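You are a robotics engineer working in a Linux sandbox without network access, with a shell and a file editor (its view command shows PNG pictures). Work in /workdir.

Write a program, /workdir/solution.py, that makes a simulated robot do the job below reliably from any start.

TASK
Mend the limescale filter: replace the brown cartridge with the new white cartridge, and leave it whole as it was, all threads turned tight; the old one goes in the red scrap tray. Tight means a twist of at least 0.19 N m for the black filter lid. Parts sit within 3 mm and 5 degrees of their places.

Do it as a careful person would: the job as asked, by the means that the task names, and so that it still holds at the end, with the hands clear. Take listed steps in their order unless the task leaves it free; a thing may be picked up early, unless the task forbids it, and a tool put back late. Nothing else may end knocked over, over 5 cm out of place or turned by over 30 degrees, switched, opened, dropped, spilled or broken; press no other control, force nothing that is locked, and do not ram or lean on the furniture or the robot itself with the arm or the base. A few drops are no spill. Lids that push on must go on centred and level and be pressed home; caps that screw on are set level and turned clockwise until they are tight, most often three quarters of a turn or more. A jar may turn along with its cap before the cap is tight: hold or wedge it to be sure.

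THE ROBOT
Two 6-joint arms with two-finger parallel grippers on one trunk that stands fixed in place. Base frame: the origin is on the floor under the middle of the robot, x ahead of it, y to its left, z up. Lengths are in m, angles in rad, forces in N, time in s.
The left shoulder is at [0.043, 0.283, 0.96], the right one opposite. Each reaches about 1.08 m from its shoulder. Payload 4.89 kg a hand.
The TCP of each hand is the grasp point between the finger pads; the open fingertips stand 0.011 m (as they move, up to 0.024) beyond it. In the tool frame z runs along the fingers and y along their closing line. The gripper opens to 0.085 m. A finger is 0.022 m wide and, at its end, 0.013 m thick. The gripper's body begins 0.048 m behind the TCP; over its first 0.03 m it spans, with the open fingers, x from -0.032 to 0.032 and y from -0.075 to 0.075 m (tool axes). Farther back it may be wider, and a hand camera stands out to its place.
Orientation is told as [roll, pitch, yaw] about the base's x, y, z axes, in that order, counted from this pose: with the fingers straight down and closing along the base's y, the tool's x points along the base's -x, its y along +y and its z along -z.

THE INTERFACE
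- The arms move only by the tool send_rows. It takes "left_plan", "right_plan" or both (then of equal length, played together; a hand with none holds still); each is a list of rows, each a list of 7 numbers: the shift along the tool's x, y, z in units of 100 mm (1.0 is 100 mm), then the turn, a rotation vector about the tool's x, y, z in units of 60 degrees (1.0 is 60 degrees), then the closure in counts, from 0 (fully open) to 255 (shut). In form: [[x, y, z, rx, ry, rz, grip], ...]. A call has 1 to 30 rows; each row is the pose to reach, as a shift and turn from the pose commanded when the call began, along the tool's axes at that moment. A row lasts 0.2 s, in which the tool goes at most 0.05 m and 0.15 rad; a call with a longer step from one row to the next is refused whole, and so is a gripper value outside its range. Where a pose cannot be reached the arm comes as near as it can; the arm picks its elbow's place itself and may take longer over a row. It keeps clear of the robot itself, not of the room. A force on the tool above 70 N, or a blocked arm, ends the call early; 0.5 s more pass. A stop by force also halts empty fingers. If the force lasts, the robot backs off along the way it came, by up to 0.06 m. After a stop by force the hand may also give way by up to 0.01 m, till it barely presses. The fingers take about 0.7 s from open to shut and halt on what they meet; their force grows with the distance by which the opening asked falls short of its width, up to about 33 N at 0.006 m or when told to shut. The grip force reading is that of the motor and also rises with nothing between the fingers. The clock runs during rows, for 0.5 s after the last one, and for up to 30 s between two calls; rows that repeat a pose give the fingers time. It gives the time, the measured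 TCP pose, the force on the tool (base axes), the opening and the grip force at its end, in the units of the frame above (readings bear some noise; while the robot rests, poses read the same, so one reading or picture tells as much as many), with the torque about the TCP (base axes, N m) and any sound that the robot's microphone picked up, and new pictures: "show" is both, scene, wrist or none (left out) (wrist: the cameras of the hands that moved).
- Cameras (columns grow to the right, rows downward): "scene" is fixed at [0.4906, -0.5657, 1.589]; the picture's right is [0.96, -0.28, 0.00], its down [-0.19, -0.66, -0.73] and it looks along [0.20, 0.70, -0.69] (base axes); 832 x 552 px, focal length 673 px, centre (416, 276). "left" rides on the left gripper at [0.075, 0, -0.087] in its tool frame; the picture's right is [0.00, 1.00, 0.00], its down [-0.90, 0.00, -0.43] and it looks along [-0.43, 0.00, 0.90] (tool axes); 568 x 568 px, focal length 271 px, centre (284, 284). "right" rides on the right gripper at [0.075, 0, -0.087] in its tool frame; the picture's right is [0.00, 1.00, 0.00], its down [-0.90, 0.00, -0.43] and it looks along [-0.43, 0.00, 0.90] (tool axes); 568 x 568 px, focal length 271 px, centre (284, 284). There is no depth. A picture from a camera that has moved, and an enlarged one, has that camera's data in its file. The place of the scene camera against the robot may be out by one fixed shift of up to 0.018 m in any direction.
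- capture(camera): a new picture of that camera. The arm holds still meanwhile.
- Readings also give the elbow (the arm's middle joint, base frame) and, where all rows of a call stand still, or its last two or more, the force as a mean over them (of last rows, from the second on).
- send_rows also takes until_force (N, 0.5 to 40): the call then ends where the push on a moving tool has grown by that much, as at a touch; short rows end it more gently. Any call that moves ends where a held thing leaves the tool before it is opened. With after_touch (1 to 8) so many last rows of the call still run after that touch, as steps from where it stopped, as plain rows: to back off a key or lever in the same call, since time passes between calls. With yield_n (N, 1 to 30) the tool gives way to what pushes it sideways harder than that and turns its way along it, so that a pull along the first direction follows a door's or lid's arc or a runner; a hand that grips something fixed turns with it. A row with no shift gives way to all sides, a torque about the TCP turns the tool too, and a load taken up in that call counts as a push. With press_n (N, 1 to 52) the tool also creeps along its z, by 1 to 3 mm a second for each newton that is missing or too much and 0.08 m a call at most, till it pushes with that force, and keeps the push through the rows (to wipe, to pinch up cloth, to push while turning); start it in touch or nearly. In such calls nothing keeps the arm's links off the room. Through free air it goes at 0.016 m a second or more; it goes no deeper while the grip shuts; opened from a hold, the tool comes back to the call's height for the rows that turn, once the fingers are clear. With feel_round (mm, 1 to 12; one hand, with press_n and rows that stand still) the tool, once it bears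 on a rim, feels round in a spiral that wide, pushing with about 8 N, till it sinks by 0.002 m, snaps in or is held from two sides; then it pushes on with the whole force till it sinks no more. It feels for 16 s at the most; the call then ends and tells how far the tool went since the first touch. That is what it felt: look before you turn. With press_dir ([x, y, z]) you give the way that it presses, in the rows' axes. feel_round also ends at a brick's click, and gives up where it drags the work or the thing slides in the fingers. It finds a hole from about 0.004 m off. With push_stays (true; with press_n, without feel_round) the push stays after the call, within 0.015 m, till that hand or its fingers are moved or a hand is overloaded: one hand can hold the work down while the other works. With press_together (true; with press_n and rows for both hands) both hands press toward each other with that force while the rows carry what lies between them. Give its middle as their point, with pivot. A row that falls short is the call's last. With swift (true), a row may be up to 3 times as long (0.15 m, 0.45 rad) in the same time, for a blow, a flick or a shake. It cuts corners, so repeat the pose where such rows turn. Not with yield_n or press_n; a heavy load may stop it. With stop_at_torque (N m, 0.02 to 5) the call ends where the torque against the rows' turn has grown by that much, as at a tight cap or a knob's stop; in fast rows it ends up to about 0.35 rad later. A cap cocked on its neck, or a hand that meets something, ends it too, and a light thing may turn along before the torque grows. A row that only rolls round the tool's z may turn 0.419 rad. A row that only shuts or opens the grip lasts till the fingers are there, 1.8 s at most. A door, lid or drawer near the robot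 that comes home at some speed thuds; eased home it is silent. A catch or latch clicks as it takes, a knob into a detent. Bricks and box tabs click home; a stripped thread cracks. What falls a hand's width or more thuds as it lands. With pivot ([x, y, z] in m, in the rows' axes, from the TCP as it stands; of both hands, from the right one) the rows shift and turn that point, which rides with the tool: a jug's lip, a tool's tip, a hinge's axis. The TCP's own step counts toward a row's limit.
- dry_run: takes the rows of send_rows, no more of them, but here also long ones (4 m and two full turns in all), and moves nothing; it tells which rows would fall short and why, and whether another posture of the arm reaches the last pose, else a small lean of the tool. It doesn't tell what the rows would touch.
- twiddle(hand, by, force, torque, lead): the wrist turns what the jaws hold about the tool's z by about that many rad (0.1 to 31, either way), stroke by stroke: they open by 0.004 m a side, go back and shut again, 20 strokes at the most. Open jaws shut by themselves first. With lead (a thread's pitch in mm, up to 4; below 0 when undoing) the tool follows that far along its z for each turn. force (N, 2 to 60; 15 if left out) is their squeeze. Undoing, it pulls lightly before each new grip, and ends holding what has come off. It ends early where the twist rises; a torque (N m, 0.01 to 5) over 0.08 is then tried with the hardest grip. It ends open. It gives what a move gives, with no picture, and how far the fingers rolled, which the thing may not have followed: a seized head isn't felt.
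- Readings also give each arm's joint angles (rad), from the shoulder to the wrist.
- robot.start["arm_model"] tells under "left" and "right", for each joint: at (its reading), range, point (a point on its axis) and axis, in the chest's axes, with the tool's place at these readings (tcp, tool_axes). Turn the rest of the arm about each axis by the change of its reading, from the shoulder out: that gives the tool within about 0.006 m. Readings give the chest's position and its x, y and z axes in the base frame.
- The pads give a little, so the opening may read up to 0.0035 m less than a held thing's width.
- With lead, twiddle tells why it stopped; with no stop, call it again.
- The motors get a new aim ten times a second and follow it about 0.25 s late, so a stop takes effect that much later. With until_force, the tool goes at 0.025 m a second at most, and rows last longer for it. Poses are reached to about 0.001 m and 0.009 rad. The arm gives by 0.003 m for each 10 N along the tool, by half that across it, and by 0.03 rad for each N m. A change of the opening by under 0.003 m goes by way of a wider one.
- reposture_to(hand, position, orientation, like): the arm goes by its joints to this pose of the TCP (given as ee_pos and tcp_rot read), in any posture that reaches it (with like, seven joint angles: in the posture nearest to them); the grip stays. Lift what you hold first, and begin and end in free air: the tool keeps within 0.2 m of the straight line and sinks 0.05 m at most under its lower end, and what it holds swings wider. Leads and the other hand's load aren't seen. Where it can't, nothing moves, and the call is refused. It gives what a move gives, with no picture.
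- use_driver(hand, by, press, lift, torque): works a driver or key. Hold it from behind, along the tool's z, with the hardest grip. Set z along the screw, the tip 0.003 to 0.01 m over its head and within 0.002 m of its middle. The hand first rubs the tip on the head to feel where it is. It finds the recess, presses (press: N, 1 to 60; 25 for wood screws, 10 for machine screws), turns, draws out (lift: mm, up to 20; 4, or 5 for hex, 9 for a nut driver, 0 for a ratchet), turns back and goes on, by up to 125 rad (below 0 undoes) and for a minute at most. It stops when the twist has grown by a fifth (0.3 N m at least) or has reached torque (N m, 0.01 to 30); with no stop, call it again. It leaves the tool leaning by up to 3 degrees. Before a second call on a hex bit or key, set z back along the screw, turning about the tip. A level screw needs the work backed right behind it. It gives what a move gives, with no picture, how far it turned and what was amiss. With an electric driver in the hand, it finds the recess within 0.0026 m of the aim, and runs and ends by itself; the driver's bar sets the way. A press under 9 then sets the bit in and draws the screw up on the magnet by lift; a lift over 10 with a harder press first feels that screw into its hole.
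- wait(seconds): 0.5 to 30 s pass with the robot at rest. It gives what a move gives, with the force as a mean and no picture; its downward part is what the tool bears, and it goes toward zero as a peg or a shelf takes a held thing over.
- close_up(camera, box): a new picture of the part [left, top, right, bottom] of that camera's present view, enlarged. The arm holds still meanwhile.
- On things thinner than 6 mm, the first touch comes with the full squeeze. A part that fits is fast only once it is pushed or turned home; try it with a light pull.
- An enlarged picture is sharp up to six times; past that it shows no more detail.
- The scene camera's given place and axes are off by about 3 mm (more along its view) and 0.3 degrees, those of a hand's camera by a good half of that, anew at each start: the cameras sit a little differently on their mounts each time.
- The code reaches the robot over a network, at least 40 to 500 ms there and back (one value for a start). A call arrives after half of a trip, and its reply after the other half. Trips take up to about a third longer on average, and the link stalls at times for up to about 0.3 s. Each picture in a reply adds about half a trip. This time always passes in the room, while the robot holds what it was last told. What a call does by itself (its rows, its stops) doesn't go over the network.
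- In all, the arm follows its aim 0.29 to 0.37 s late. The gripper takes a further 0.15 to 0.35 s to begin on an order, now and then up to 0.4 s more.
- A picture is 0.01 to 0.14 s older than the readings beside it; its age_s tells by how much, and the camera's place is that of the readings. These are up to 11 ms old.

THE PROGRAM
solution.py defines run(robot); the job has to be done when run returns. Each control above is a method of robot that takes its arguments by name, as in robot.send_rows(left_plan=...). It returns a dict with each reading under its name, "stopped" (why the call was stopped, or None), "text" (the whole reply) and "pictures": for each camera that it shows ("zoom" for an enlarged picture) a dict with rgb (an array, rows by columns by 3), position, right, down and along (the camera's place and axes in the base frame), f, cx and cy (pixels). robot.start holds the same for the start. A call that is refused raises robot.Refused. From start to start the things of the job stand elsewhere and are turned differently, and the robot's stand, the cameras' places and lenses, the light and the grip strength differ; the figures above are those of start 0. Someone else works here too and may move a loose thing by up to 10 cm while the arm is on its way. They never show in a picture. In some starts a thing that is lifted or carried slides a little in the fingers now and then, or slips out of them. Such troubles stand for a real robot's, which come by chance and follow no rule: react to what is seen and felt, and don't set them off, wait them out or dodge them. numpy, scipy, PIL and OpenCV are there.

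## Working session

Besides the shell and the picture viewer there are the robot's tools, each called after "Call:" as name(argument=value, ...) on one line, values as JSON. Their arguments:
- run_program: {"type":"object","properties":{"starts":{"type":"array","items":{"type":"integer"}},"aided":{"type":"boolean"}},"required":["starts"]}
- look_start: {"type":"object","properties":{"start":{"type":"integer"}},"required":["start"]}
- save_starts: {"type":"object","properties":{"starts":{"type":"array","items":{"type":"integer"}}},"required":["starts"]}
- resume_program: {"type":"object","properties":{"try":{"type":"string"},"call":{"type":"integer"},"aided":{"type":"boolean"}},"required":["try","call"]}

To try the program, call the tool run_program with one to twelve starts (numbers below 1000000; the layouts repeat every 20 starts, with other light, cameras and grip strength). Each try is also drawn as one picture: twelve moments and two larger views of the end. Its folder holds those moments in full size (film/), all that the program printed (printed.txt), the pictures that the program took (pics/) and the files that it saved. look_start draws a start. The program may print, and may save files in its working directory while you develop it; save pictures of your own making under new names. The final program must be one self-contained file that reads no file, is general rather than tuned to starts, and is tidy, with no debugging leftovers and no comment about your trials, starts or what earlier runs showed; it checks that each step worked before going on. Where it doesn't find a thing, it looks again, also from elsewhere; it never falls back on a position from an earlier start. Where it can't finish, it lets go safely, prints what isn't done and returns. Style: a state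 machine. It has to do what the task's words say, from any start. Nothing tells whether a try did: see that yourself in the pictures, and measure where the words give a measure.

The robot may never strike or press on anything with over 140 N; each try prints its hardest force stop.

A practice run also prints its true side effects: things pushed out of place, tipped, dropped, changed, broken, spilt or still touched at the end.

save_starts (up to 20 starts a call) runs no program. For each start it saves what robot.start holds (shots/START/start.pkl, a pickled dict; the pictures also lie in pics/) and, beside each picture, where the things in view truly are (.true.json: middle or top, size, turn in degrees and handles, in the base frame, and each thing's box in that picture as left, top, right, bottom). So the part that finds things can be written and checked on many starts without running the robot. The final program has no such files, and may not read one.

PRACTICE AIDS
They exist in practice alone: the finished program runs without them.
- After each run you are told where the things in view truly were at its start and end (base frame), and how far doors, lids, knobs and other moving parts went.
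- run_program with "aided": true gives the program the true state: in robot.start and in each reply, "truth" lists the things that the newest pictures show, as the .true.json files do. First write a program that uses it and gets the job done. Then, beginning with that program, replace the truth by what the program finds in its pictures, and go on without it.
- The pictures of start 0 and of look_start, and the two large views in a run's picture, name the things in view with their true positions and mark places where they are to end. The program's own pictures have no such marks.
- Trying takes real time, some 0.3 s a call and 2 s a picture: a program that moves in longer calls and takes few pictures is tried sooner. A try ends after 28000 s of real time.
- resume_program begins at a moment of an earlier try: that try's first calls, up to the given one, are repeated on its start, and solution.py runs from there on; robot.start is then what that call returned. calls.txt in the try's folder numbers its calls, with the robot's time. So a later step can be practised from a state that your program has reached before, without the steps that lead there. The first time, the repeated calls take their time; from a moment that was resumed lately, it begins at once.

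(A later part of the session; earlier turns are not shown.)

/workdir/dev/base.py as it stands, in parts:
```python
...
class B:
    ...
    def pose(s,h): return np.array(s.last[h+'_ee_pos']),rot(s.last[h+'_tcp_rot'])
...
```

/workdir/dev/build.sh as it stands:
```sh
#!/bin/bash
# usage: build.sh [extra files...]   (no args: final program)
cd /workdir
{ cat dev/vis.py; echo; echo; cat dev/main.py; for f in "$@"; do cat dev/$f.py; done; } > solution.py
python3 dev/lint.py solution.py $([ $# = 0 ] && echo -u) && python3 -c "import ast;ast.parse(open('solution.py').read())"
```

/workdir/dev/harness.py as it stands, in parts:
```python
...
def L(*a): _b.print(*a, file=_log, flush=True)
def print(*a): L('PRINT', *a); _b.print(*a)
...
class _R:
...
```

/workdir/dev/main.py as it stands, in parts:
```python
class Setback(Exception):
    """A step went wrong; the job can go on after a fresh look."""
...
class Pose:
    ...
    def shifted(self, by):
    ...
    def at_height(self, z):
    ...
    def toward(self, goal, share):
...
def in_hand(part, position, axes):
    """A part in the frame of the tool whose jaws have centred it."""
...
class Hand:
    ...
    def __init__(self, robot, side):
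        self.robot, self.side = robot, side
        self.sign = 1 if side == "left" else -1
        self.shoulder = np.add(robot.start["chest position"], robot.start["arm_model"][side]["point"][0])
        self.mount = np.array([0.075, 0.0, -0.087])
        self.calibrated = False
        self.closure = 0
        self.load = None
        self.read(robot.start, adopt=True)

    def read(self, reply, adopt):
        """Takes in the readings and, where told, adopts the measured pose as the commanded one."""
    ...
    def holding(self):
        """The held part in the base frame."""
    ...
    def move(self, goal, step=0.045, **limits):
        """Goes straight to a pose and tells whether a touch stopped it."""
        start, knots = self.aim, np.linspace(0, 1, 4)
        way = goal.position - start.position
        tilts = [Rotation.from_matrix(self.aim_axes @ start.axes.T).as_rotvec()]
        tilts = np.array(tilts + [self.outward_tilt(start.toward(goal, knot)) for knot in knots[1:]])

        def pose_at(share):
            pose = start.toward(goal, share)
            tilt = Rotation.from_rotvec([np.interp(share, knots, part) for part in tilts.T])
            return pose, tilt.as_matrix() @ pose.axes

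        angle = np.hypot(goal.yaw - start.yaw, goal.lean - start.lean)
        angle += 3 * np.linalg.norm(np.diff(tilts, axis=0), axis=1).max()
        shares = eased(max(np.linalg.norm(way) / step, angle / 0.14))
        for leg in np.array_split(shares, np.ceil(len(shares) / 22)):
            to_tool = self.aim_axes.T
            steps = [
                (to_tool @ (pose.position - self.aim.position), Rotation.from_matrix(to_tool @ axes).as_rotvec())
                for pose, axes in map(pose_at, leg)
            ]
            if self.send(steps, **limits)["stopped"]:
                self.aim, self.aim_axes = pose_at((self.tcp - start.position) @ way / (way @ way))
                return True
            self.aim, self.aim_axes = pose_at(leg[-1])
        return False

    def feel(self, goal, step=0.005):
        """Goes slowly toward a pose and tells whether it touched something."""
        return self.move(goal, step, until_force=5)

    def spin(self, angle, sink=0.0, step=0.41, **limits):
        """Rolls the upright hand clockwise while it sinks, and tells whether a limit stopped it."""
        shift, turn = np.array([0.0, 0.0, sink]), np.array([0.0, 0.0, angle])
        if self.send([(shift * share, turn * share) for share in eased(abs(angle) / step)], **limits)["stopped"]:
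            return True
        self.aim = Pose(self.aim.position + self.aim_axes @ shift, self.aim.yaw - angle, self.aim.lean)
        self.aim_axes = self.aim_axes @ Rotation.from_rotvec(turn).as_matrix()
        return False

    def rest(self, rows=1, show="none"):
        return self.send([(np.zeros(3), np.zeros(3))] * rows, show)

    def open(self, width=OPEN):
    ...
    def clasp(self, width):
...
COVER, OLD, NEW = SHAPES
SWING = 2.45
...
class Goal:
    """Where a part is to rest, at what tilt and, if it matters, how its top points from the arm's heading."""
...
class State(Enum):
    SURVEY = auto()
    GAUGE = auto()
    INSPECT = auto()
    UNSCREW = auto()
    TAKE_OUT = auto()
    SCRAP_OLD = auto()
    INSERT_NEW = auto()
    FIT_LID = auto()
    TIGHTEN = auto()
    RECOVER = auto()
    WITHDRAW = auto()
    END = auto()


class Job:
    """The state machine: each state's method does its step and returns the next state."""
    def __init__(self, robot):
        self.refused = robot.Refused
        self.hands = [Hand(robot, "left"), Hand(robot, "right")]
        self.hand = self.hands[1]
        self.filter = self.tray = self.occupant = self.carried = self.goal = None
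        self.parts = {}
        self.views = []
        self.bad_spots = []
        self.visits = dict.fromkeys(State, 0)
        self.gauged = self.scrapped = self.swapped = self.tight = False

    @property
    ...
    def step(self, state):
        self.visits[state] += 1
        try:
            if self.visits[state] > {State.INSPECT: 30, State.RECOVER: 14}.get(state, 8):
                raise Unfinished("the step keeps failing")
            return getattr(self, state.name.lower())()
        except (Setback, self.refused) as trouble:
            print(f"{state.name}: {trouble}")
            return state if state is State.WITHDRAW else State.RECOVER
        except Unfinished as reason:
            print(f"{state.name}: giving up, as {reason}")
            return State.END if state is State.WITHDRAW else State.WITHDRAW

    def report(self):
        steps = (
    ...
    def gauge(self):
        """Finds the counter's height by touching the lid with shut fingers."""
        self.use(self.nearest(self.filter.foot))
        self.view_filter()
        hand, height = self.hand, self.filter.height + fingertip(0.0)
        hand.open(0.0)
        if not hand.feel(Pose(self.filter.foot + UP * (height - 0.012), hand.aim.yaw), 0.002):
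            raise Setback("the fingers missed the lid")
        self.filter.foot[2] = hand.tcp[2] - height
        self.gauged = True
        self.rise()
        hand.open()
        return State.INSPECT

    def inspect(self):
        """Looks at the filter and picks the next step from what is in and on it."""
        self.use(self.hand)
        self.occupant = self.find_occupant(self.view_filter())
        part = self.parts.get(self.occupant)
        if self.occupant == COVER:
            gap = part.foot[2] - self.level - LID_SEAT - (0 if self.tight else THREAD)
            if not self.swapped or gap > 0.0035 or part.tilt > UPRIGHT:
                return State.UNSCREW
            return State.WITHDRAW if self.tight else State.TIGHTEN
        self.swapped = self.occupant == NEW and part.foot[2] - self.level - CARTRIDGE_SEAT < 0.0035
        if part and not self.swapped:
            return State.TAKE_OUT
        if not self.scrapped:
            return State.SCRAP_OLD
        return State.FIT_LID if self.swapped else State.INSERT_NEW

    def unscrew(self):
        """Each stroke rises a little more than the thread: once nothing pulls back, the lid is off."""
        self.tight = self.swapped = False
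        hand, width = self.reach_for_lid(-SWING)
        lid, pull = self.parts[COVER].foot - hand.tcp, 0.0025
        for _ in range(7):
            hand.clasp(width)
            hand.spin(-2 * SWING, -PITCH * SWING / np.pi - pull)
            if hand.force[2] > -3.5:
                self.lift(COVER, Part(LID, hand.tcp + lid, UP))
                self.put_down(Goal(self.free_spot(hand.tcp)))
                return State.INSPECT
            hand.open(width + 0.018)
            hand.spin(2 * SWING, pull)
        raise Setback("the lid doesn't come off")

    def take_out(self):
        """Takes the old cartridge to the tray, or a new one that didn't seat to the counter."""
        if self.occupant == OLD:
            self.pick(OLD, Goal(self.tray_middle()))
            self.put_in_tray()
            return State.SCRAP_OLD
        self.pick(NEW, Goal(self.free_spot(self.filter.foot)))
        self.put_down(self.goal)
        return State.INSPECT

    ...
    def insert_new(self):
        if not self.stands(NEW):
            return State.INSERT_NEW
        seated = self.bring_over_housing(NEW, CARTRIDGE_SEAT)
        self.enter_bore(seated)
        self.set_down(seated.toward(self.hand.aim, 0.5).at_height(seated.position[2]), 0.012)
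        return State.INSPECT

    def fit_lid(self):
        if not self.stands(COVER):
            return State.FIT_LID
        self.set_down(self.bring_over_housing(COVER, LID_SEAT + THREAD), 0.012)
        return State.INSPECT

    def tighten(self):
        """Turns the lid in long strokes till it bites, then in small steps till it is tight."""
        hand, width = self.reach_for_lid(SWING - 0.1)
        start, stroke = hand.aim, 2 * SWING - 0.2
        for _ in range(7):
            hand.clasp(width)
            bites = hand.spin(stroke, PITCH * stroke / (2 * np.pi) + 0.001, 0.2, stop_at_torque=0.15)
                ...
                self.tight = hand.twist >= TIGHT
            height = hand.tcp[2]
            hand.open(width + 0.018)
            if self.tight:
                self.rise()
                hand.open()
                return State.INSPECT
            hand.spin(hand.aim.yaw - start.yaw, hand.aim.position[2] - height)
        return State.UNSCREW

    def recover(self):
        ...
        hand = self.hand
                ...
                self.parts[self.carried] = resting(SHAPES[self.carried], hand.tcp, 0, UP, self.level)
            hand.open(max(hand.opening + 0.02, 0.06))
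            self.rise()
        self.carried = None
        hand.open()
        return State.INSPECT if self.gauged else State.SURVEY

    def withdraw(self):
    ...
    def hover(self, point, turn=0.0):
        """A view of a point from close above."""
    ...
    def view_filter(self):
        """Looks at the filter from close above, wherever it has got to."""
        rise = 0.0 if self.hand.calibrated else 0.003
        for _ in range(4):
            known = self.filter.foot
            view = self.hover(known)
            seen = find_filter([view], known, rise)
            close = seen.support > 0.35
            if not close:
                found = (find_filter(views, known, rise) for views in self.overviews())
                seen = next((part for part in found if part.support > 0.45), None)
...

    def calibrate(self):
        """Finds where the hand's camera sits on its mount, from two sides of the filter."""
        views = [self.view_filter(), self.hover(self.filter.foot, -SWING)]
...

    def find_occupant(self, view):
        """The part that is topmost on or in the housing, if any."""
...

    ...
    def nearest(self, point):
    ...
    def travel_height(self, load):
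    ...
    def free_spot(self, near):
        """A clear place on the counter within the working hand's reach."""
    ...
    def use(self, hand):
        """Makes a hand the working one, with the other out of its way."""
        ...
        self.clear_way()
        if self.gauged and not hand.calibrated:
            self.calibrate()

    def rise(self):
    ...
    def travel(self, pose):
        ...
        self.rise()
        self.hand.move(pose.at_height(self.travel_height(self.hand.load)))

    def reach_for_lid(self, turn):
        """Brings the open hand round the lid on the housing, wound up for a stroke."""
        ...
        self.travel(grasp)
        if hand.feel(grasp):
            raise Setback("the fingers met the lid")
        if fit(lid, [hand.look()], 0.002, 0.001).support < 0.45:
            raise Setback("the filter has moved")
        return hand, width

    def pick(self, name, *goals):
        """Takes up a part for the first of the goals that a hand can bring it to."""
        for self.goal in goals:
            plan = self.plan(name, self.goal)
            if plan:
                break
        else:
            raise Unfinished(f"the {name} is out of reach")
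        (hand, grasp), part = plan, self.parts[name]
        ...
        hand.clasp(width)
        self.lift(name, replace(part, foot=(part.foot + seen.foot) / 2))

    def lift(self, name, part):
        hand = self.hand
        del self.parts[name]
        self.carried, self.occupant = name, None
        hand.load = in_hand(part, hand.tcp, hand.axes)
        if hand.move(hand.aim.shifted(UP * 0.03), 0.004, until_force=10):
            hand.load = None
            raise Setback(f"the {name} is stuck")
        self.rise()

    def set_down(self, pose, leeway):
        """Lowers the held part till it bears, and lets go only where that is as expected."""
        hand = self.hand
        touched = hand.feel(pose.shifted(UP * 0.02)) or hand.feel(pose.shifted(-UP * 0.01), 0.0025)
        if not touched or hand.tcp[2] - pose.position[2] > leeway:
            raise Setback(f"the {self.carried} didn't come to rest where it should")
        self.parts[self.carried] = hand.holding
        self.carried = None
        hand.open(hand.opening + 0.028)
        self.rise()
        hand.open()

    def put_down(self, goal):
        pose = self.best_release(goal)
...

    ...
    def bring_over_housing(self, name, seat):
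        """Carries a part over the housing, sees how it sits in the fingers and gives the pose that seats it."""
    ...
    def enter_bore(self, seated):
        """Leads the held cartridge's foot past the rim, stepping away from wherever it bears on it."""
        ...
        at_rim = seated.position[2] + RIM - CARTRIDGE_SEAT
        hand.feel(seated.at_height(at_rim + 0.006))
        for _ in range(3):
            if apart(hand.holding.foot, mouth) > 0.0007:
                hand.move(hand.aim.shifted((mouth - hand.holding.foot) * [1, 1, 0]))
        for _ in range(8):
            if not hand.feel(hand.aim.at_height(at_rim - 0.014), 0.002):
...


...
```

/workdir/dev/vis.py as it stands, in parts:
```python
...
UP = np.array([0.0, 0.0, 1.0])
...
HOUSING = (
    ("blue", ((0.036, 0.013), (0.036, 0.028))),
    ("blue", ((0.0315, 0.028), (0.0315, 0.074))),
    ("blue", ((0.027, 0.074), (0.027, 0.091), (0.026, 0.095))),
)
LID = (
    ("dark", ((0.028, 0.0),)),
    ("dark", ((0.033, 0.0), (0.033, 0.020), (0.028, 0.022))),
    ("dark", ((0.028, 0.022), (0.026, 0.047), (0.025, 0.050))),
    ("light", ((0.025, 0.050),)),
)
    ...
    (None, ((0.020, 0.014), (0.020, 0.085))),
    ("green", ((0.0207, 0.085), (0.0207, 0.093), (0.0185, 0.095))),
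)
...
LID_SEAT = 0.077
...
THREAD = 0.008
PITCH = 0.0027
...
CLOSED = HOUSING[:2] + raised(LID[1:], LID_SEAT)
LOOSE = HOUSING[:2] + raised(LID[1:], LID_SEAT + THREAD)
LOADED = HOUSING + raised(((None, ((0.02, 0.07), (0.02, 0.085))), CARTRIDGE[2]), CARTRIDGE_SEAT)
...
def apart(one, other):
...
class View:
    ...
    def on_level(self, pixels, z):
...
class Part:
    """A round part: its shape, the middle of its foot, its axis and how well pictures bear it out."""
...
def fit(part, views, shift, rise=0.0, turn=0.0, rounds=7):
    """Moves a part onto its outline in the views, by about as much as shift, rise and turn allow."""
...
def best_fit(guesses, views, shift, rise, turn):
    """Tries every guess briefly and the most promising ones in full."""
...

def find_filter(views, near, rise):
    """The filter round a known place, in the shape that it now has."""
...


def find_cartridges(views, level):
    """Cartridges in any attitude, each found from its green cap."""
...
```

View /workdir/runs/010_start45/film.png

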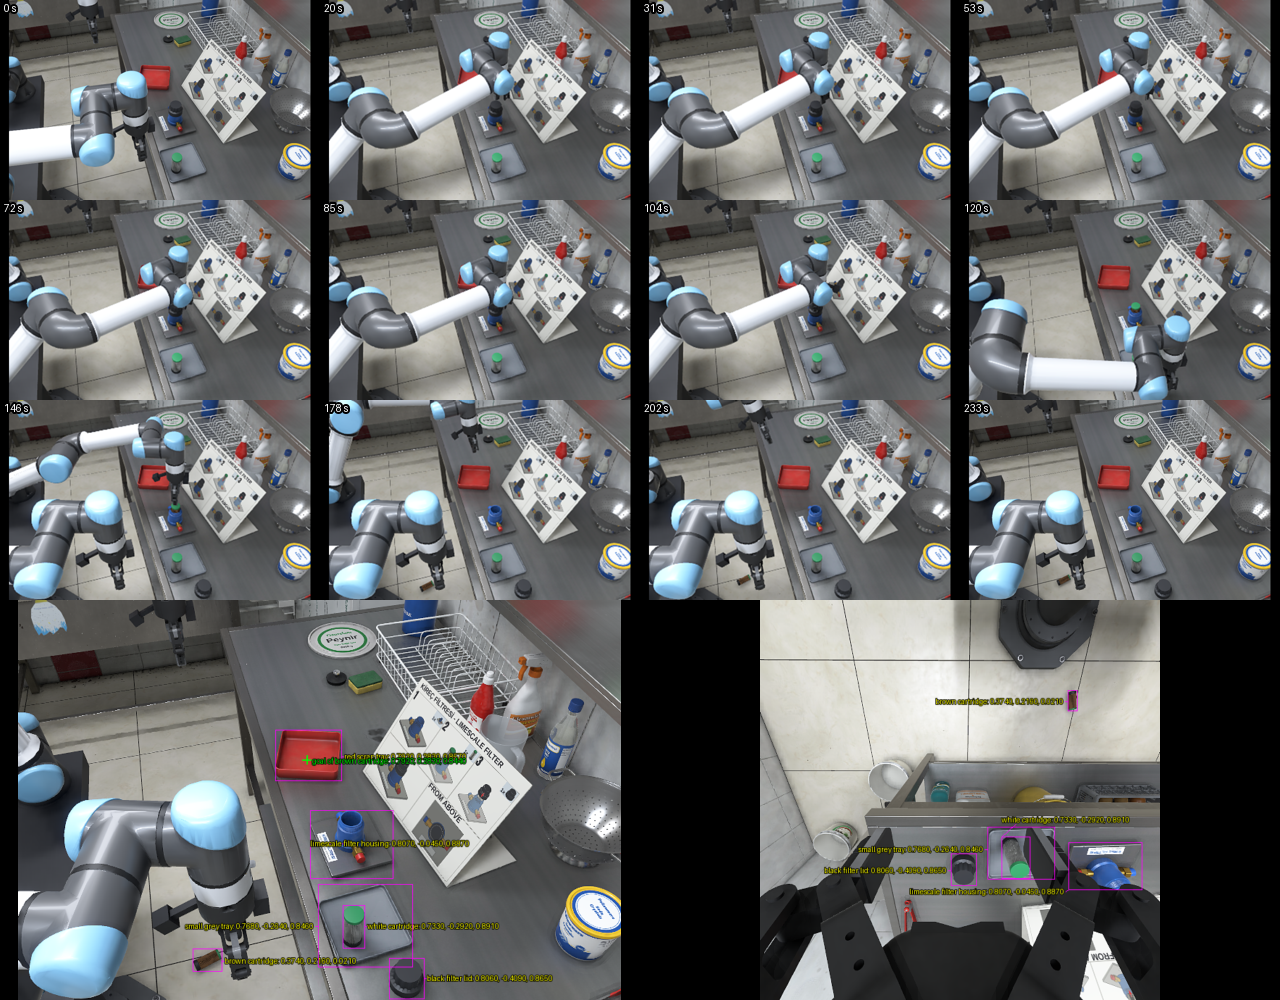

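```bash
cd /workdir; cp dev/main.py dev/main_v2.bak; python3 - <<'E'
import re
p='dev/main.py'; s=open(p).read()
def sub(a,b,n=1):
    global s
    assert s.count(a)==n,(s.count(a),a)
    s=s.replace(a,b)

# aim follows the readings
sub('''            self.aim, self.aim_axes = pose_at(leg[-1])
        return False
''','''            self.aim, self.aim_axes = pose_at(leg[-1])
        if np.linalg.norm(self.force) < 2.5:
            self.correct_drift()
        return False

    def correct_drift(self):
        """Draws the reckoned aim part of the way toward the readings, which also bear the joints' friction."""
        turn = Rotation.from_matrix(self.axes @ self.aim_axes.T).as_rotvec()
        self.aim = self.aim.shifted(0.35 * (self.tcp - self.aim.position))
        self.aim_axes = Rotation.from_rotvec(0.35 * turn).as_matrix() @ self.aim_axes

    def line_up(self, point):
        """Trims the hand sideways till the held part's foot, or else the TCP, is over the point."""
        for _ in range(3):
            error = (point - (self.holding.foot if self.load else self.tcp)) * [1, 1, 0]
            if np.linalg.norm(error) > 0.0008:
                self.move(self.aim.shifted(0.9 * error))
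''')
sub('''        self.calibrated = False
''','')
sub('''    GAUGE = auto()
''','''    GAUGE = auto()
    CALIBRATE = auto()
''')
sub('''        self.gauged = self.scrapped = self.swapped = self.tight = False
''','''        self.uncalibrated = list(self.hands)
        self.gauged = self.scrapped = self.abandoned = self.swapped = self.tight = False
''')
sub('''            print(f"{state.name}: giving up, as {reason}")
            return State.END if state is State.WITHDRAW else State.WITHDRAW
''','''            print(f"{state.name}: giving up, as {reason}")
            self.abandoned |= state is State.SCRAP_OLD
            return {State.SCRAP_OLD: State.RECOVER, State.WITHDRAW: State.END}.get(state, State.WITHDRAW)
''')
sub('''        self.use(self.nearest(self.filter.foot))
        self.view_filter()
        hand, height''','''        self.use(self.farthest(self.filter.foot))
        self.view_filter()
        hand, height''') if False else None
sub('''        self.rise()
        hand.open()
        return State.INSPECT

    def inspect(self):''','''        self.rise()
        hand.open()
        return State.CALIBRATE

    def calibrate(self):
        """Finds where a hand's camera sits on its mount, from two sides of the closed filter."""
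        self.use(self.hand if self.hand in self.uncalibrated else self.uncalibrated[0])
        views = [self.view_filter(), self.hover(self.filter.foot, -SWING)]
        fits = [fit(self.filter, [view], 0.004, 0.003, rounds=9) for view in views]
        model = np.vstack([np.c_[np.eye(3)[:, :2], -view.tool] for view in views])
        seen = np.concatenate([part.foot - UP * self.level for part in fits])
        place, offset = np.split(np.linalg.lstsq(model, seen, rcond=None)[0], [2])
        if min(part.support for part in fits) < 0.35 or np.linalg.norm(offset) > 0.012:
            raise Setback("the two views of the filter disagree")
        self.filter.foot[:2] = place
        self.hand.mount = self.hand.mount + offset
        self.uncalibrated.remove(self.hand)
        return State.CALIBRATE if self.uncalibrated else State.INSPECT

    def inspect(self):''')
a=s.index('    def calibrate(self):\n        """Finds where the hand\'s camera'); b=s.index('    def find_occupant')
s=s[:a]+s[b:]
sub('''        if self.gauged and not hand.calibrated:
            self.calibrate()
''','')
sub('''        return State.INSPECT if self.gauged else State.SURVEY
''','''        if self.uncalibrated:
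            return State.CALIBRATE if self.gauged else State.SURVEY
        return State.INSPECT
''')
sub('''        rise = 0.0 if self.hand.calibrated else 0.003
''','''        shapes, rise = ([CLOSED], 0.003) if self.uncalibrated else ([HOUSING, CLOSED, LOADED, LOOSE], 0.0)
''')
sub('find_filter([view], known, rise)','find_filter([view], known, shapes, rise)')
sub('find_filter(views, known, rise)','find_filter(views, known, shapes, rise)')
sub('''        if not self.scrapped:
            return State.SCRAP_OLD
''','''        if not (self.scrapped or self.abandoned):
            return State.SCRAP_OLD
''')
a=s.index('    def unscrew(self):'); b=s.index('    def take_out')
s=s[:a]+'''    def unscrew(self):
        """Each stroke rises a little more than the thread: once nothing pulls back, the lid is off."""
        self.tight = self.swapped = False
        hand, width = self.reach_for_lid(-SWING)
        start, lid = hand.aim, self.parts[COVER].foot - hand.tcp
        undone = (self.parts[COVER].foot[2] - self.level - LID_SEAT) / THREAD
        for stroke in range(7):
            hand.clasp(width)
            if stroke or undone < 0.75:
                hand.spin(-2 * SWING, -PITCH * SWING / np.pi - 0.003, stop_at_torque=0.35 if stroke else 1.0)
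            if hand.force[2] > -1.5 and self.lift(COVER, Part(LID, hand.tcp + lid, UP)):
                self.put_down(Goal(self.free_spot(hand.tcp)))
                return State.INSPECT
            self.wind_back(start, width)
        raise Setback("the lid doesn't come off")

'''+s[b:]
sub('''        self.enter_bore(seated)
        self.set_down(seated.toward(self.hand.aim, 0.5).at_height(seated.position[2]), 0.012)
''','''        self.enter_bore(seated)
        self.set_down(seated, 0.012)
''')
sub('''        self.set_down(self.bring_over_housing(COVER, LID_SEAT + THREAD), 0.012)
''','''        seated = self.bring_over_housing(COVER, LID_SEAT + THREAD)
        self.descend(seated.shifted(UP * 0.026), self.filter.foot)
        self.set_down(seated, 0.012)
''')
sub('''            height = hand.tcp[2]
            hand.open(width + 0.018)
            if self.tight:
                self.rise()
                hand.open()
                return State.INSPECT
            hand.spin(hand.aim.yaw - start.yaw, hand.aim.position[2] - height)
''','''            if self.tight:
                self.let_go()
                return State.INSPECT
            self.wind_back(start, width)
''')
sub('''            hand.open(max(hand.opening + 0.02, 0.06))
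            self.rise()
        self.carried = None
        hand.open()
''','''            self.let_go()
        self.carried = None
''')
sub('''    def reach_for_lid(self, turn):''','''    def descend(self, pose, axis):
        """Goes down to a pose, where the hand or what it holds is to be in line with a point."""
        if self.hand.feel(pose):
            raise Setback("the hand met something on its way down")
        self.hand.line_up(axis)

    def let_go(self):
        hand = self.hand
        hand.open(max(hand.opening + 0.028, 0.06))
        self.rise()
        hand.open()

    def reach_for_lid(self, turn):''')
sub('''        if hand.feel(grasp):
            raise Setback("the fingers met the lid")
''','''        self.descend(grasp, point)
''')
sub('''        return hand, width

''','''        return hand, width

    def wind_back(self, start, width):
        """Lets go of the lid and turns the hand back for the next stroke."""
        hand, height = self.hand, self.hand.tcp[2]
        hand.open(width + 0.018)
        hand.spin(hand.aim.yaw - start.yaw, hand.aim.position[2] - height)
        hand.line_up(self.filter.foot)

''')
sub('''        if hand.feel(grasp):
            raise Setback(f"the fingers met something at the {name}")
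''','''        self.descend(grasp, grasp.position)
''')
sub('''        self.lift(name, replace(part, foot=(part.foot + seen.foot) / 2))
''','''        if not self.lift(name, replace(part, foot=(part.foot + seen.foot) / 2)):
            raise Setback(f"the {name} is stuck")
''')
a=s.index('    def lift(self'); b=s.index('    def put_down')
s=s[:a]+'''    def lift(self, name, part):
        """Raises the gripped part and tells whether it came free."""
        hand = self.hand
        self.carried, self.occupant = name, None
        hand.load = in_hand(part, hand.tcp, hand.axes)
        if hand.move(hand.aim.shifted(UP * 0.03), 0.004, until_force=8):
            self.carried = hand.load = None
            return False
        del self.parts[name]
        self.rise()
        return True

    def set_down(self, pose, leeway):
        """Lowers the held part straight down till it bears, and lets go only at about the pose's height."""
        hand, height = self.hand, pose.position[2]
        touched = hand.feel(hand.aim.at_height(height + 0.02)) or hand.feel(hand.aim.at_height(height - 0.01), 0.0025)
        if not touched or hand.tcp[2] - height > leeway:
            raise Setback(f"the {self.carried} didn't come to rest where it should")
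        self.parts[self.carried] = hand.holding
        self.carried = None
        self.let_go()

'''+s[b:]
sub('''        hand.feel(seated.at_height(at_rim + 0.006))
        for _ in range(3):
            if apart(hand.holding.foot, mouth) > 0.0007:
                hand.move(hand.aim.shifted((mouth - hand.holding.foot) * [1, 1, 0]))
''','''        self.descend(seated.at_height(at_rim + 0.007), mouth)
''')
sub('''        self.hand.move(pose.at_height(self.travel_height(self.hand.load)))
''','''        self.hand.move(pose.at_height(self.travel_height(self.hand.load)), 0.025 if self.hand.load else 0.045)
''')
open(p,'w').write(s)
p='dev/vis.py'; s=open(p).read()
a=s.index('def find_filter('); b=s.index('def find_cartridges')
s=s[:a]+'''def find_filter(views, near, shapes, rise):
    """The filter round a known place, in whichever of the shapes it now has."""
    blobs = [view.on_level(blob.mean(axis=0), near[2] + 0.04) for view in views for blob in view.blobs("blue", 0.25)]
    places = [near] + [blob - UP * 0.04 for blob in blobs if apart(blob, near) < 0.25]
    rough = best_fit([Part(shape, place, UP) for place in places for shape in shapes[:2]], views, 0.01, rise, 0)
    fits = [fit(Part(shape, rough.foot, UP), views, 0.003, rise) for shape in shapes]
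    return max(fits, key=lambda part: part.support)


'''+s[b:]
open(p,'w').write(s)
E
grep -n "def let_go" -A6 dev/main.py; grep -n "def recover" -A18 dev/main.py; for s in 40 41 42 43 44 46 49 50 51; do echo; echo == $s; cut -c1-250 runs/010_start$s/log.txt | grep -E "fit in|find_occ|examine|contact|calibrate|free_spot|plan" | cut -c1-200; done | head -120
```

```text
681:    def let_go(self):
682-        hand = self.hand
683-        hand.open(max(hand.opening + 0.028, 0.06))
684-        self.rise()
685-        hand.open()
686-
687-    def reach_for_lid(self, turn):
464:    def recover(self):
465-        """Frees the hand; a part that fell is first looked for under the place where it was lost."""
466-        hand = self.hand
467-        if hand.load:
468-            self.put_down(Goal(self.free_spot(hand.tcp), self.goal.tilt))
469-        elif self.filter:
470-            if self.carried:
471-                self.parts[self.carried] = resting(SHAPES[self.carried], hand.tcp, 0, UP, self.level)
472-            self.let_go()
473-        self.carried = None
474-        if self.uncalibrated:
475-            return State.CALIBRATE if self.gauged else State.SURVEY
476-        return State.INSPECT
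477-
478-    def withdraw(self):
479-        self.recover()
480-        for hand in self.hands:
481-            hand.park()
482-        return State.END

== 40
  calibrate[] -> None [ 1.7083  0.8325 -0.2024] (1.1s)
  find_occupant[view] -> black lid ['lid foot [ 0.782  -0.0003  0.9176] tilt 0.00 hd 0.00 sup 0.85 ERR [ 0.  -0.3  0.6]'] (0.4s)
  fit in reach_for_lid lid foot [0.7814 0.0006 0.9168] tilt 0.00 hd 0.00 sup 0.85 ERR [-0.6  0.6 -0.2] moved [-0.9  0.7 -0.8]
  free_spot[[ 0.7827 -0.0003  1.0254]] -> [ 0.7743 -0.2122  0.8401]  (0.1s)
  find_occupant[view] -> brown cartridge ['cart foot [ 0.7811 -0.0004  0.8671] tilt 0.00 hd 0.00 sup 0.83 ERR [-0.9 -0.4  2.6]'] (0.1s)
  plan[brown cartridge, Goal([0.7776 0.3028 0.8441] 0.00 None)] -> [left, Pose([ 0.7811 -0.0004  0.9641] -0.37 0.00)]  (0.1s)
  calibrate[] -> None [-1.1042 -1.0156  1.653 ] (0.8s)
  fit in pick cap foot [0.7818 0.0001 0.8655] tilt 0.00 hd 0.00 sup 0.81 ERR [-0.2  0.1  1. ] moved [ 0.8  0.5 -1.6]
  examine[brown cartridge] -> [cart foot [0.7771 0.3034 0.8452] tilt 0.00 hd 0.00 sup 0.98 ERR [0.1 0.4 1.7], view]  (0.1s)
  find_occupant[view] -> None [] (0.2s)
  examine[white cartridge] -> [cart foot [ 0.6342 -0.2091  0.8412] tilt 0.00 hd 0.00 sup 0.59 ERR [ 0.2 -0.1  1.7], view]  (1.0s)
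  plan[white cartridge, Goal([ 0.7824 -0.      0.8651] 0.00 None)] -> [right, Pose([ 0.6342 -0.2091  0.9382] 0.13 0.00)]  (0.1s)
  fit in pick cart foot [ 0.6345 -0.2093  0.8407] tilt 0.00 hd 0.00 sup 0.54 ERR [ 0.5 -0.3  1.2] moved [ 0.4 -0.2 -0.4]
  fit in bring_over_housing body foot [0.7824 0.0004 0.8401] tilt 0.00 hd 0.00 sup 0.67 ERR [0.4 0.4 0.1] moved [0.  0.5 0. ]
  fit in bring_over_housing cap foot [0.7824 0.0003 0.955 ] tilt 0.03 hd 0.12 sup 0.72 ERR [-0.3  0.5 -0.5] moved [-1.2 -0.1 -1.3]
  find_occupant[view] -> white cartridge ['cart foot [0.7828 0.0001 0.8658] tilt 0.00 hd 0.00 sup 0.74 ERR [-0.2  0.1  1.3]'] (0.1s)
  examine[black lid] -> [lid foot [ 0.774  -0.2126  0.8462] tilt 0.00 hd 0.00 sup 0.80 ERR [-1.  -0.6  2.2], view]  (0.1s)
  plan[black lid, Goal([0.7825 0.0004 0.9251] 0.00 None)] -> [right, Pose([ 0.774  -0.2126  0.8912] 0.10 0.00)]  (0.1s)
  fit in pick lid foot [ 0.7738 -0.2126  0.8449] tilt 0.00 hd 0.00 sup 0.85 ERR [-1.2 -0.6  0.9] moved [-0.2  0.  -1.3]
  fit in bring_over_housing body foot [0.7824 0.0003 0.8401] tilt 0.00 hd 0.00 sup 0.57 ERR [0.4 0.3 0.1] moved [-0.1 -0.   0. ]
  fit in bring_over_housing lid foot [0.7853 0.0007 0.9763] tilt 0.02 hd -2.14 sup 0.49 ERR [ 0.   0.4 -0.7] moved [ 1.6  1.2 -2.1]
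  find_occupant[view] -> black lid ['cart foot [0.7828 0.0001 0.8658] tilt 0.00 hd 0.00 sup 0.74 ERR [-0.2  0.1  1.3]', 'lid foot [ 0.7817 -0.0003  0.9253] tilt 0.00 hd 0.00 sup 0.85 ERR [-0.3 -0.3  0
  fit in reach_for_lid lid foot [0.7824 0.0001 0.925 ] tilt 0.00 hd 0.00 sup 0.89 ERR [ 0.4  0.1 -0. ] moved [ 0.4  0.2 -0.3]
  find_occupant[view] -> black lid ['cart foot [0.7828 0.0001 0.8658] tilt 0.00 hd 0.00 sup 0.74 ERR [-0.2  0.1  1.3]', 'lid foot [ 0.7821 -0.0002  0.9174] tilt 0.00 hd 0.00 sup 0.83 ERR [ 0.1 -0.2  0

== 41
  calibrate[] -> None [ 0.1468 -0.9487  0.7206] (1.2s)
  find_occupant[view] -> black lid ['lid foot [0.8    0.0448 0.9163] tilt 0.00 hd 0.00 sup 0.83 ERR [ 0.  -0.2 -0.7]'] (0.4s)
  fit in reach_for_lid lid foot [0.7997 0.0445 0.9158] tilt 0.00 hd 0.00 sup 0.82 ERR [-0.3 -0.5 -1.2] moved [-0.  -0.2 -0.4]
  free_spot[[0.7996 0.045  1.0254]] -> [0.7477 0.1886 0.84  ]  (0.1s)
  find_occupant[view] -> brown cartridge ['cart foot [0.7995 0.0451 0.8666] tilt 0.00 hd 0.00 sup 0.87 ERR [-0.5  0.1  2.1]'] (0.1s)
  plan[brown cartridge, Goal([0.7957 0.3272 0.844 ] 0.00 None)] -> [left, Pose([0.7995 0.0451 0.9636] -0.31 0.00)]  (0.1s)
  fit in pick cap foot [0.7998 0.0451 0.8656] tilt 0.00 hd 0.00 sup 0.89 ERR [-0.2  0.1  1.1] moved [ 0.3 -0.  -1. ]
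  examine[brown cartridge] -> [cart foot [0.7954 0.327  0.8468] tilt 0.00 hd 0.00 sup 0.98 ERR [-0.6  0.   3.3], view]  (0.1s)
  find_occupant[view] -> None [] (0.4s)
  calibrate[] -> None [-0.4718  1.0051 -0.0903] (1.0s)
  examine[white cartridge] -> [cart foot [ 0.7921 -0.1936  0.8463] tilt 0.00 hd 0.00 sup 0.65 ERR [-0.9 -0.6  2.8], view]  (1.1s)
  plan[white cartridge, Goal([0.7998 0.0451 0.865 ] 0.00 None)] -> [right, Pose([ 0.7911 -0.1938  0.9433] 0.12 0.10)]  (0.1s)
  fit in pick cart foot [ 0.7936 -0.1932  0.8446] tilt 0.00 hd 0.00 sup 0.65 ERR [ 0.6 -0.2  1.1] moved [ 1.5  0.5 -1.7]
  fit in bring_over_housing body foot [0.8001 0.0453 0.84  ] tilt 0.00 hd 0.00 sup 0.69 ERR [0.1 0.3 0. ] moved [0.4 0.2 0. ]
  fit in bring_over_housing cap foot [0.7973 0.0442 0.9454] tilt 0.02 hd 0.27 sup 0.72 ERR [-0.6 -0.5 -0.2] moved [-1.2 -0.2 -9. ]
  find_occupant[view] -> white cartridge ['cart foot [0.7987 0.0452 0.8653] tilt 0.00 hd 0.00 sup 0.75 ERR [-0.3  0.2  0.8]'] (0.1s)
  examine[black lid] -> [lid foot [0.7464 0.1867 0.8424] tilt 0.00 hd 0.00 sup 0.88 ERR [-0.6 -1.3  2.4], view]  (0.1s)
  plan[black lid, Goal([0.7993 0.0449 0.925 ] 0.00 None)] -> [left, Pose([0.7464 0.1867 0.8874] -0.14 0.00)]  (0.1s)
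  fit in pick lid foot [0.7465 0.1881 0.841 ] tilt 0.00 hd 0.00 sup 0.89 ERR [-0.5  0.1  1. ] moved [ 0.2  1.3 -1.4]
  fit in bring_over_housing body foot [0.7999 0.0451 0.84  ] tilt 0.00 hd 0.00 sup 0.51 ERR [-0.1  0.1  0. ] moved [0.6 0.2 0. ]
  fit in bring_over_housing lid foot [0.7995 0.0426 0.9762] tilt 0.02 hd -2.94 sup 0.59 ERR [ 0.  -0.5  0.2] moved [ 0.7 -0.5 -2. ]
  find_occupant[view] -> black lid ['cart foot [0.7987 0.0452 0.8653] tilt 0.00 hd 0.00 sup 0.75 ERR [-0.3  0.2  0.8]', 'lid foot [0.7989 0.0451 0.9265] tilt 0.00 hd 0.00 sup 0.78 ERR [-1.1  0.1  1.5]
  fit in reach_for_lid lid foot [0.8001 0.0445 0.9253] tilt 0.00 hd 0.00 sup 0.65 ERR [ 0.1 -0.5  0.3] moved [ 0.6 -0.6 -1.2]
  find_occupant[view] -> black lid ['cart foot [0.7987 0.0452 0.8653] tilt 0.00 hd 0.00 sup 0.75 ERR [-0.3  0.2  0.8]', 'lid foot [0.8    0.0449 0.9162] tilt 0.00 hd 0.00 sup 0.85 ERR [ 0.  -0.1 -0.8]

== 42
  calibrate[] -> None [ 1.6649  0.4766 -0.3911] (0.7s)
  find_occupant[view] -> black lid ['lid foot [ 0.8118 -0.0614  0.9189] tilt 0.00 hd 0.00 sup 0.83 ERR [-1.2 -0.4  1.9]'] (0.5s)
  fit in reach_for_lid lid foot [ 0.8131 -0.0605  0.918 ] tilt 0.00 hd 0.00 sup 0.93 ERR [0.1 0.5 1. ] moved [ 0.4  0.6 -0.9]
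  free_spot[[ 0.8123 -0.0621  1.0252]] -> [ 0.7528 -0.2051  0.8401]  (0.1s)
  find_occupant[view] -> brown cartridge ['cart foot [ 0.8113 -0.0612  0.8683] tilt 0.00 hd 0.00 sup 0.89 ERR [-1.7 -0.2  3.8]'] (0.1s)
  plan[brown cartridge, Goal([0.7884 0.1766 0.8441] 0.00 None)] -> [left, Pose([ 0.8095 -0.0604  0.9651] -0.42 0.20)]  (0.2s)
  calibrate[] -> None [ 0.6852 -0.523   0.1724] (1.0s)
  fit in pick cap foot [ 0.8125 -0.0613  0.865 ] tilt 0.00 hd 0.00 sup 0.82 ERR [-0.5 -0.3  0.5] moved [ 1.2 -0.1 -3.3]
  examine[brown cartridge] -> [cart foot [0.789  0.176  0.8451] tilt 0.00 hd 0.00 sup 0.99 ERR [0.  0.  1.6], view]  (0.1s)
  find_occupant[view] -> None [] (0.2s)
  examine[white cartridge] -> [cart foot [ 0.7329 -0.3654  0.846 ] tilt 0.00 hd 0.00 sup 0.68 ERR [-0.1 -0.4  2.5], view]  (0.1s)
  plan[white cartridge, Goal([ 0.8127 -0.0612  0.8651] 0.00 None)] -> [right, Pose([ 0.7329 -0.3654  0.943 ] -0.12 0.00)]  (0.1s)
  fit in pick cart foot [ 0.7329 -0.3653  0.8455] tilt 0.00 hd 0.00 sup 0.72 ERR [-0.1 -0.3  2. ] moved [-0.   0.1 -0.4]
  fit in bring_over_housing body foot [ 0.8133 -0.0605  0.8401] tilt 0.00 hd 0.00 sup 0.64 ERR [0.3 0.5 0.1] moved [0.6 0.7 0. ]
  fit in bring_over_housing cap foot [ 0.8111 -0.0604  0.9541] tilt 0.02 hd 1.07 sup 0.76 ERR [-0.5  0.3  0.6] moved [-0.6 -0.9 -0.7]
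  find_occupant[view] -> white cartridge ['cart foot [ 0.8129 -0.0613  0.8671] tilt 0.00 hd 0.00 sup 0.81 ERR [-0.1 -0.3  2.6]'] (0.1s)
  examine[black lid] -> [lid foot [ 0.7498 -0.2048  0.8426] tilt 0.00 hd 0.00 sup 0.91 ERR [-1.2  0.2  2.6], view]  (0.1s)
  plan[black lid, Goal([ 0.8136 -0.0609  0.9251] 0.00 None)] -> [right, Pose([ 0.7498 -0.2048  0.8876] 0.12 0.00)]  (0.1s)
  fit in pick lid foot [ 0.7493 -0.2049  0.8415] tilt 0.00 hd 0.00 sup 0.89 ERR [-1.7  0.1  1.5] moved [-0.5 -0.1 -1.2]
  fit in bring_over_housing body foot [ 0.8131 -0.0602  0.8401] tilt 0.00 hd 0.00 sup 0.51 ERR [0.1 0.8 0.1] moved [-0.4  0.7  0. ]
  fit in bring_over_housing lid foot [ 0.8135 -0.0584  0.9771] tilt 0.02 hd -1.49 sup 0.60 ERR [-0.5  0.2  0.1] moved [ 0.3  1.4 -2.4]
  find_occupant[view] -> black lid ['cart foot [ 0.8129 -0.0613  0.8671] tilt 0.00 hd 0.00 sup 0.81 ERR [-0.1 -0.3  2.6]', 'lid foot [ 0.8121 -0.0609  0.9264] tilt 0.00 hd 0.00 sup 0.83 ERR [-0.9  0.1
  fit in reach_for_lid lid foot [ 0.8131 -0.0613  0.9257] tilt 0.00 hd 0.00 sup 0.81 ERR [ 0.1 -0.3  0.7] moved [ 0.1 -0.6 -0.7]
  find_occupant[view] -> black lid ['cart foot [ 0.8129 -0.0613  0.8671] tilt 0.00 hd 0.00 sup 0.81 ERR [-0.1 -0.3  2.6]', 'lid foot [ 0.812  -0.0615  0.9192] tilt 0.00 hd 0.00 sup 0.84 ERR [-1.  -0.5

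== 43
  calibrate[] -> None [ 2.6373 -1.1672 -2.2634] (0.7s)
  find_occupant[view] -> black lid ['lid foot [ 0.7783 -0.0571  0.9168] tilt 0.00 hd 0.00 sup 0.89 ERR [-0.7 -0.1 -0.2]'] (0.4s)
  fit in reach_for_lid lid foot [ 0.7791 -0.0558  0.9169] tilt 0.00 hd 0.00 sup 0.85 ERR [ 0.1  1.2 -0.1] moved [0.5 1.2 0.1]
  free_spot[[ 0.7781 -0.0565  1.0253]] -> [0.6986 0.067  0.8398]  (0.1s)
  find_occupant[view] -> brown cartridge ['cart foot [ 0.7778 -0.0573  0.867 ] tilt 0.00 hd 0.00 sup 0.88 ERR [-1.2 -0.3  2.5]'] (0.1s)
  plan[brown cartridge, Goal([0.7617 0.2065 0.8438] 0.00 None)] -> [left, Pose([ 0.7769 -0.0569  0.9639] -0.43 0.10)]  (0.1s)
  calibrate[] -> None [-0.912   0.1245  0.8776] (0.8s)
  fit in pick cap foot [ 0.7793 -0.0577  0.864 ] tilt 0.00 hd 0.00 sup 0.75 ERR [ 0.3 -0.7 -0.5] moved [ 1.5 -0.4 -3. ]
  examine[brown cartridge] -> [cart foot [0.7608 0.2068 0.8438] tilt 0.00 hd 0.00 sup 0.97 ERR [-0.2 -0.2  0.3], view]  (0.1s)
  find_occupant[view] -> None [] (0.4s)
  examine[white cartridge] -> [cart foot [ 0.7961 -0.3091  0.8496] tilt 0.00 hd 0.00 sup 0.71 ERR [-2.9  0.9  6.1], view]  (0.1s)
  plan[white cartridge, Goal([ 0.7791 -0.0572  0.8648] 0.00 None)] -> [right, Pose([ 0.7961 -0.3091  0.9466] -0.03 0.00)]  (0.0s)
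  fit in pick cart foot [ 0.7971 -0.3097  0.8461] tilt 0.00 hd 0.00 sup 0.65 ERR [-1.9  0.3  2.6] moved [ 1.  -0.5 -3.6]
  fit in bring_over_housing body foot [ 0.7791 -0.0563  0.8398] tilt 0.00 hd 0.00 sup 0.72 ERR [ 0.1  0.7 -0.2] moved [0.1 0.9 0. ]
  fit in bring_over_housing cap foot [ 0.7809 -0.0563  0.9482] tilt 0.03 hd -0.57 sup 0.72 ERR [-1.   0.  -0.3] moved [ 0.1  2.  -4.1]
  find_occupant[view] -> white cartridge ['cart foot [ 0.7793 -0.0568  0.8658] tilt 0.00 hd 0.00 sup 0.81 ERR [-0.7  0.2  1.3]'] (0.1s)
  examine[black lid] -> [lid foot [0.6974 0.0671 0.8402] tilt 0.00 hd 0.00 sup 0.92 ERR [-0.6  0.1  0.2], view]  (0.1s)
  plan[black lid, Goal([ 0.7794 -0.0565  0.9248] 0.00 None)] -> [right, Pose([0.6974 0.0671 0.8852] 0.48 0.00)]  (0.2s)
  fit in pick lid foot [0.6967 0.0662 0.8399] tilt 0.00 hd 0.00 sup 0.82 ERR [-1.3 -0.8 -0.1] moved [-0.7 -1.  -0.3]
  fit in bring_over_housing body foot [ 0.7792 -0.0567  0.8398] tilt 0.00 hd 0.00 sup 0.60 ERR [ 0.2  0.3 -0.2] moved [-0.3 -0.2  0. ]
  fit in bring_over_housing lid foot [ 0.7808 -0.0565  0.9791] tilt 0.02 hd -2.11 sup 0.56 ERR [-0.5 -0.  -0.9] moved [ 1.1  1.  -1.1]
  find_occupant[view] -> black lid ['cart foot [ 0.7793 -0.0568  0.8658] tilt 0.00 hd 0.00 sup 0.81 ERR [-0.7  0.2  1.3]', 'lid foot [ 0.7783 -0.057   0.924 ] tilt 0.00 hd 0.00 sup 0.87 ERR [-0.7 -0. 
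  fit in reach_for_lid lid foot [ 0.7794 -0.0568  0.9244] tilt 0.00 hd 0.00 sup 0.82 ERR [ 0.4  0.2 -0.6] moved [1.1 0.3 0.4]
  find_occupant[view] -> black lid ['cart foot [ 0.7793 -0.0568  0.8658] tilt 0.00 hd 0.00 sup 0.81 ERR [-0.7  0.2  1.3]', 'lid foot [ 0.7786 -0.0566  0.9156] tilt 0.00 hd 0.00 sup 0.90 ERR [-0.4  0.4

== 44
  calibrate[] -> None [-0.1216  0.2171 -0.9607] (1.1s)
  find_occupant[view] -> black lid ['lid foot [ 0.8727 -0.1029  0.9181] tilt 0.00 hd 0.00 sup 0.87 ERR [-0.3  0.1  1.1]'] (0.4s)
  fit in reach_for_lid lid foot [ 0.8732 -0.1033  0.9177] tilt 0.00 hd 0.00 sup 0.88 ERR [ 0.2 -0.3  0.7] moved [-0.1 -0.4 -0.5]
  free_spot[[ 0.8726 -0.1029  1.0241]] -> [ 0.7533 -0.1789  0.8402]  (0.1s)
  find_occupant[view] -> brown cartridge ['cart foot [ 0.8727 -0.1031  0.8672] tilt 0.00 hd 0.00 sup 0.84 ERR [-0.3 -0.1  2.7]'] (0.1s)
  plan[brown cartridge, Goal([0.8215 0.1092 0.8442] 0.00 None)] -> [right, Pose([ 0.8698 -0.1038  0.9638] 0.22 0.30)]  (0.1s)
  fit in pick cap foot [ 0.8746 -0.1023  0.8654] tilt 0.00 hd 0.00 sup 0.86 ERR [1.6 0.7 0.9] moved [ 2.   0.8 -1.9]
  examine[brown cartridge] -> [cart foot [0.8199 0.1091 0.8451] tilt 0.00 hd 0.00 sup 0.98 ERR [-0.1  0.1  1.6], view]  (0.1s)
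  find_occupant[view] -> None [] (0.4s)
  examine[white cartridge] -> [cart foot [ 0.7993 -0.4608  0.8456] tilt 0.00 hd 0.00 sup 0.69 ERR [-0.7  0.2  2.1], view]  (0.1s)
  plan[white cartridge, Goal([ 0.8734 -0.1027  0.8652] 0.00 None)] -> [right, Pose([ 0.7983 -0.4605  0.9425] -0.24 0.10)]  (0.2s)
  fit in pick cart foot [ 0.7997 -0.4604  0.8451] tilt 0.00 hd 0.00 sup 0.66 ERR [-0.3  0.6  1.6] moved [ 0.4  0.4 -0.5]
  fit in bring_over_housing body foot [ 0.8732 -0.1031  0.8402] tilt 0.00 hd 0.00 sup 0.68 ERR [ 0.2 -0.1  0.2] moved [-0.2 -0.4  0. ]
  fit in bring_over_housing cap foot [ 0.8716 -0.1015  0.9548] tilt 0.02 hd -0.13 sup 0.69 ERR [-0.3  0.4  0.3] moved [-1.2  0.7 -0.9]
```

```bash
cd /workdir; python3 - <<'E'
p='dev/main.py'; s=open(p).read()
def sub(a,b,n=1):
    global s
    assert s.count(a)==n,(s.count(a),a)
    s=s.replace(a,b)
sub("gap > 0.0035 or","gap > 0.004 or")
sub("CARTRIDGE_SEAT < 0.0035","CARTRIDGE_SEAT < 0.008")
sub("self.use(self.hand if self.hand in self.uncalibrated else self.uncalibrated[0])","self.use(max(self.uncalibrated, key=lambda hand: apart(self.filter.foot, hand.shoulder)))")
open(p,'w').write(s)
p='dev/vis.py'; s=open(p).read()
sub('("green", ((0.0207, 0.085), (0.0207, 0.093), (0.0185, 0.095)))','("green", ((0.0209, 0.085), (0.0209, 0.093), (0.0187, 0.095)))')
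open(p,'w').write(s)
E
cat > dev/inject.py <<'E'


# ---------------- dev fault injection: drops ----------------
_J = {}
_init = Job.__init__
def _ji(s, robot):
    _init(s, robot); _J['job'] = s
    _J['dice'] = np.random.default_rng(int(np.asarray(robot.start['pictures']['scene']['rgb'], np.int64).sum()) % 100000)
    _J['left'] = {OLD: 1, NEW: 1, COVER: 1}
Job.__init__ = _ji
_send = _R.send_rows
def _inj(s, **k):
    job = _J['job']; hand = job.hand; key = hand.side + '_plan'
    if hand.load and key in k and 'until_force' not in k and _J['left'].get(job.carried):
        rows = k[key]
        if np.hypot(*(hand.aim_axes @ rows[-1][:3])[:2]) > 0.7 and (job.carried != COVER or _J['dice'].random() < 0.5):
            _J['left'][job.carried] -= 1
            at = int(_J['dice'].integers(0, max(1, len(rows) - 4)))
            g = int(255 * (1 - (hand.opening + 0.008) / 0.085))
            L('  INJECT drop', job.carried, 'row', at, 'of', len(rows), 'near', hand.tcp + hand.aim_axes @ rows[min(at + 1, len(rows) - 1)][:3] * 0.1)
            _send(s, **{key: [r[:6] + [g] if i >= at else r for i, r in enumerate(rows)]}, show='none')
            o = _send(s, **{key: [[0, 0, 0, 0, 0, 0, 255]]}, show='scene')
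            o['stopped'] = 'the held thing left the tool'
            return o
    return _send(s, **k)
_R.send_rows = _inj
E
dev/build.sh harness inject
```

```text
lint done
```

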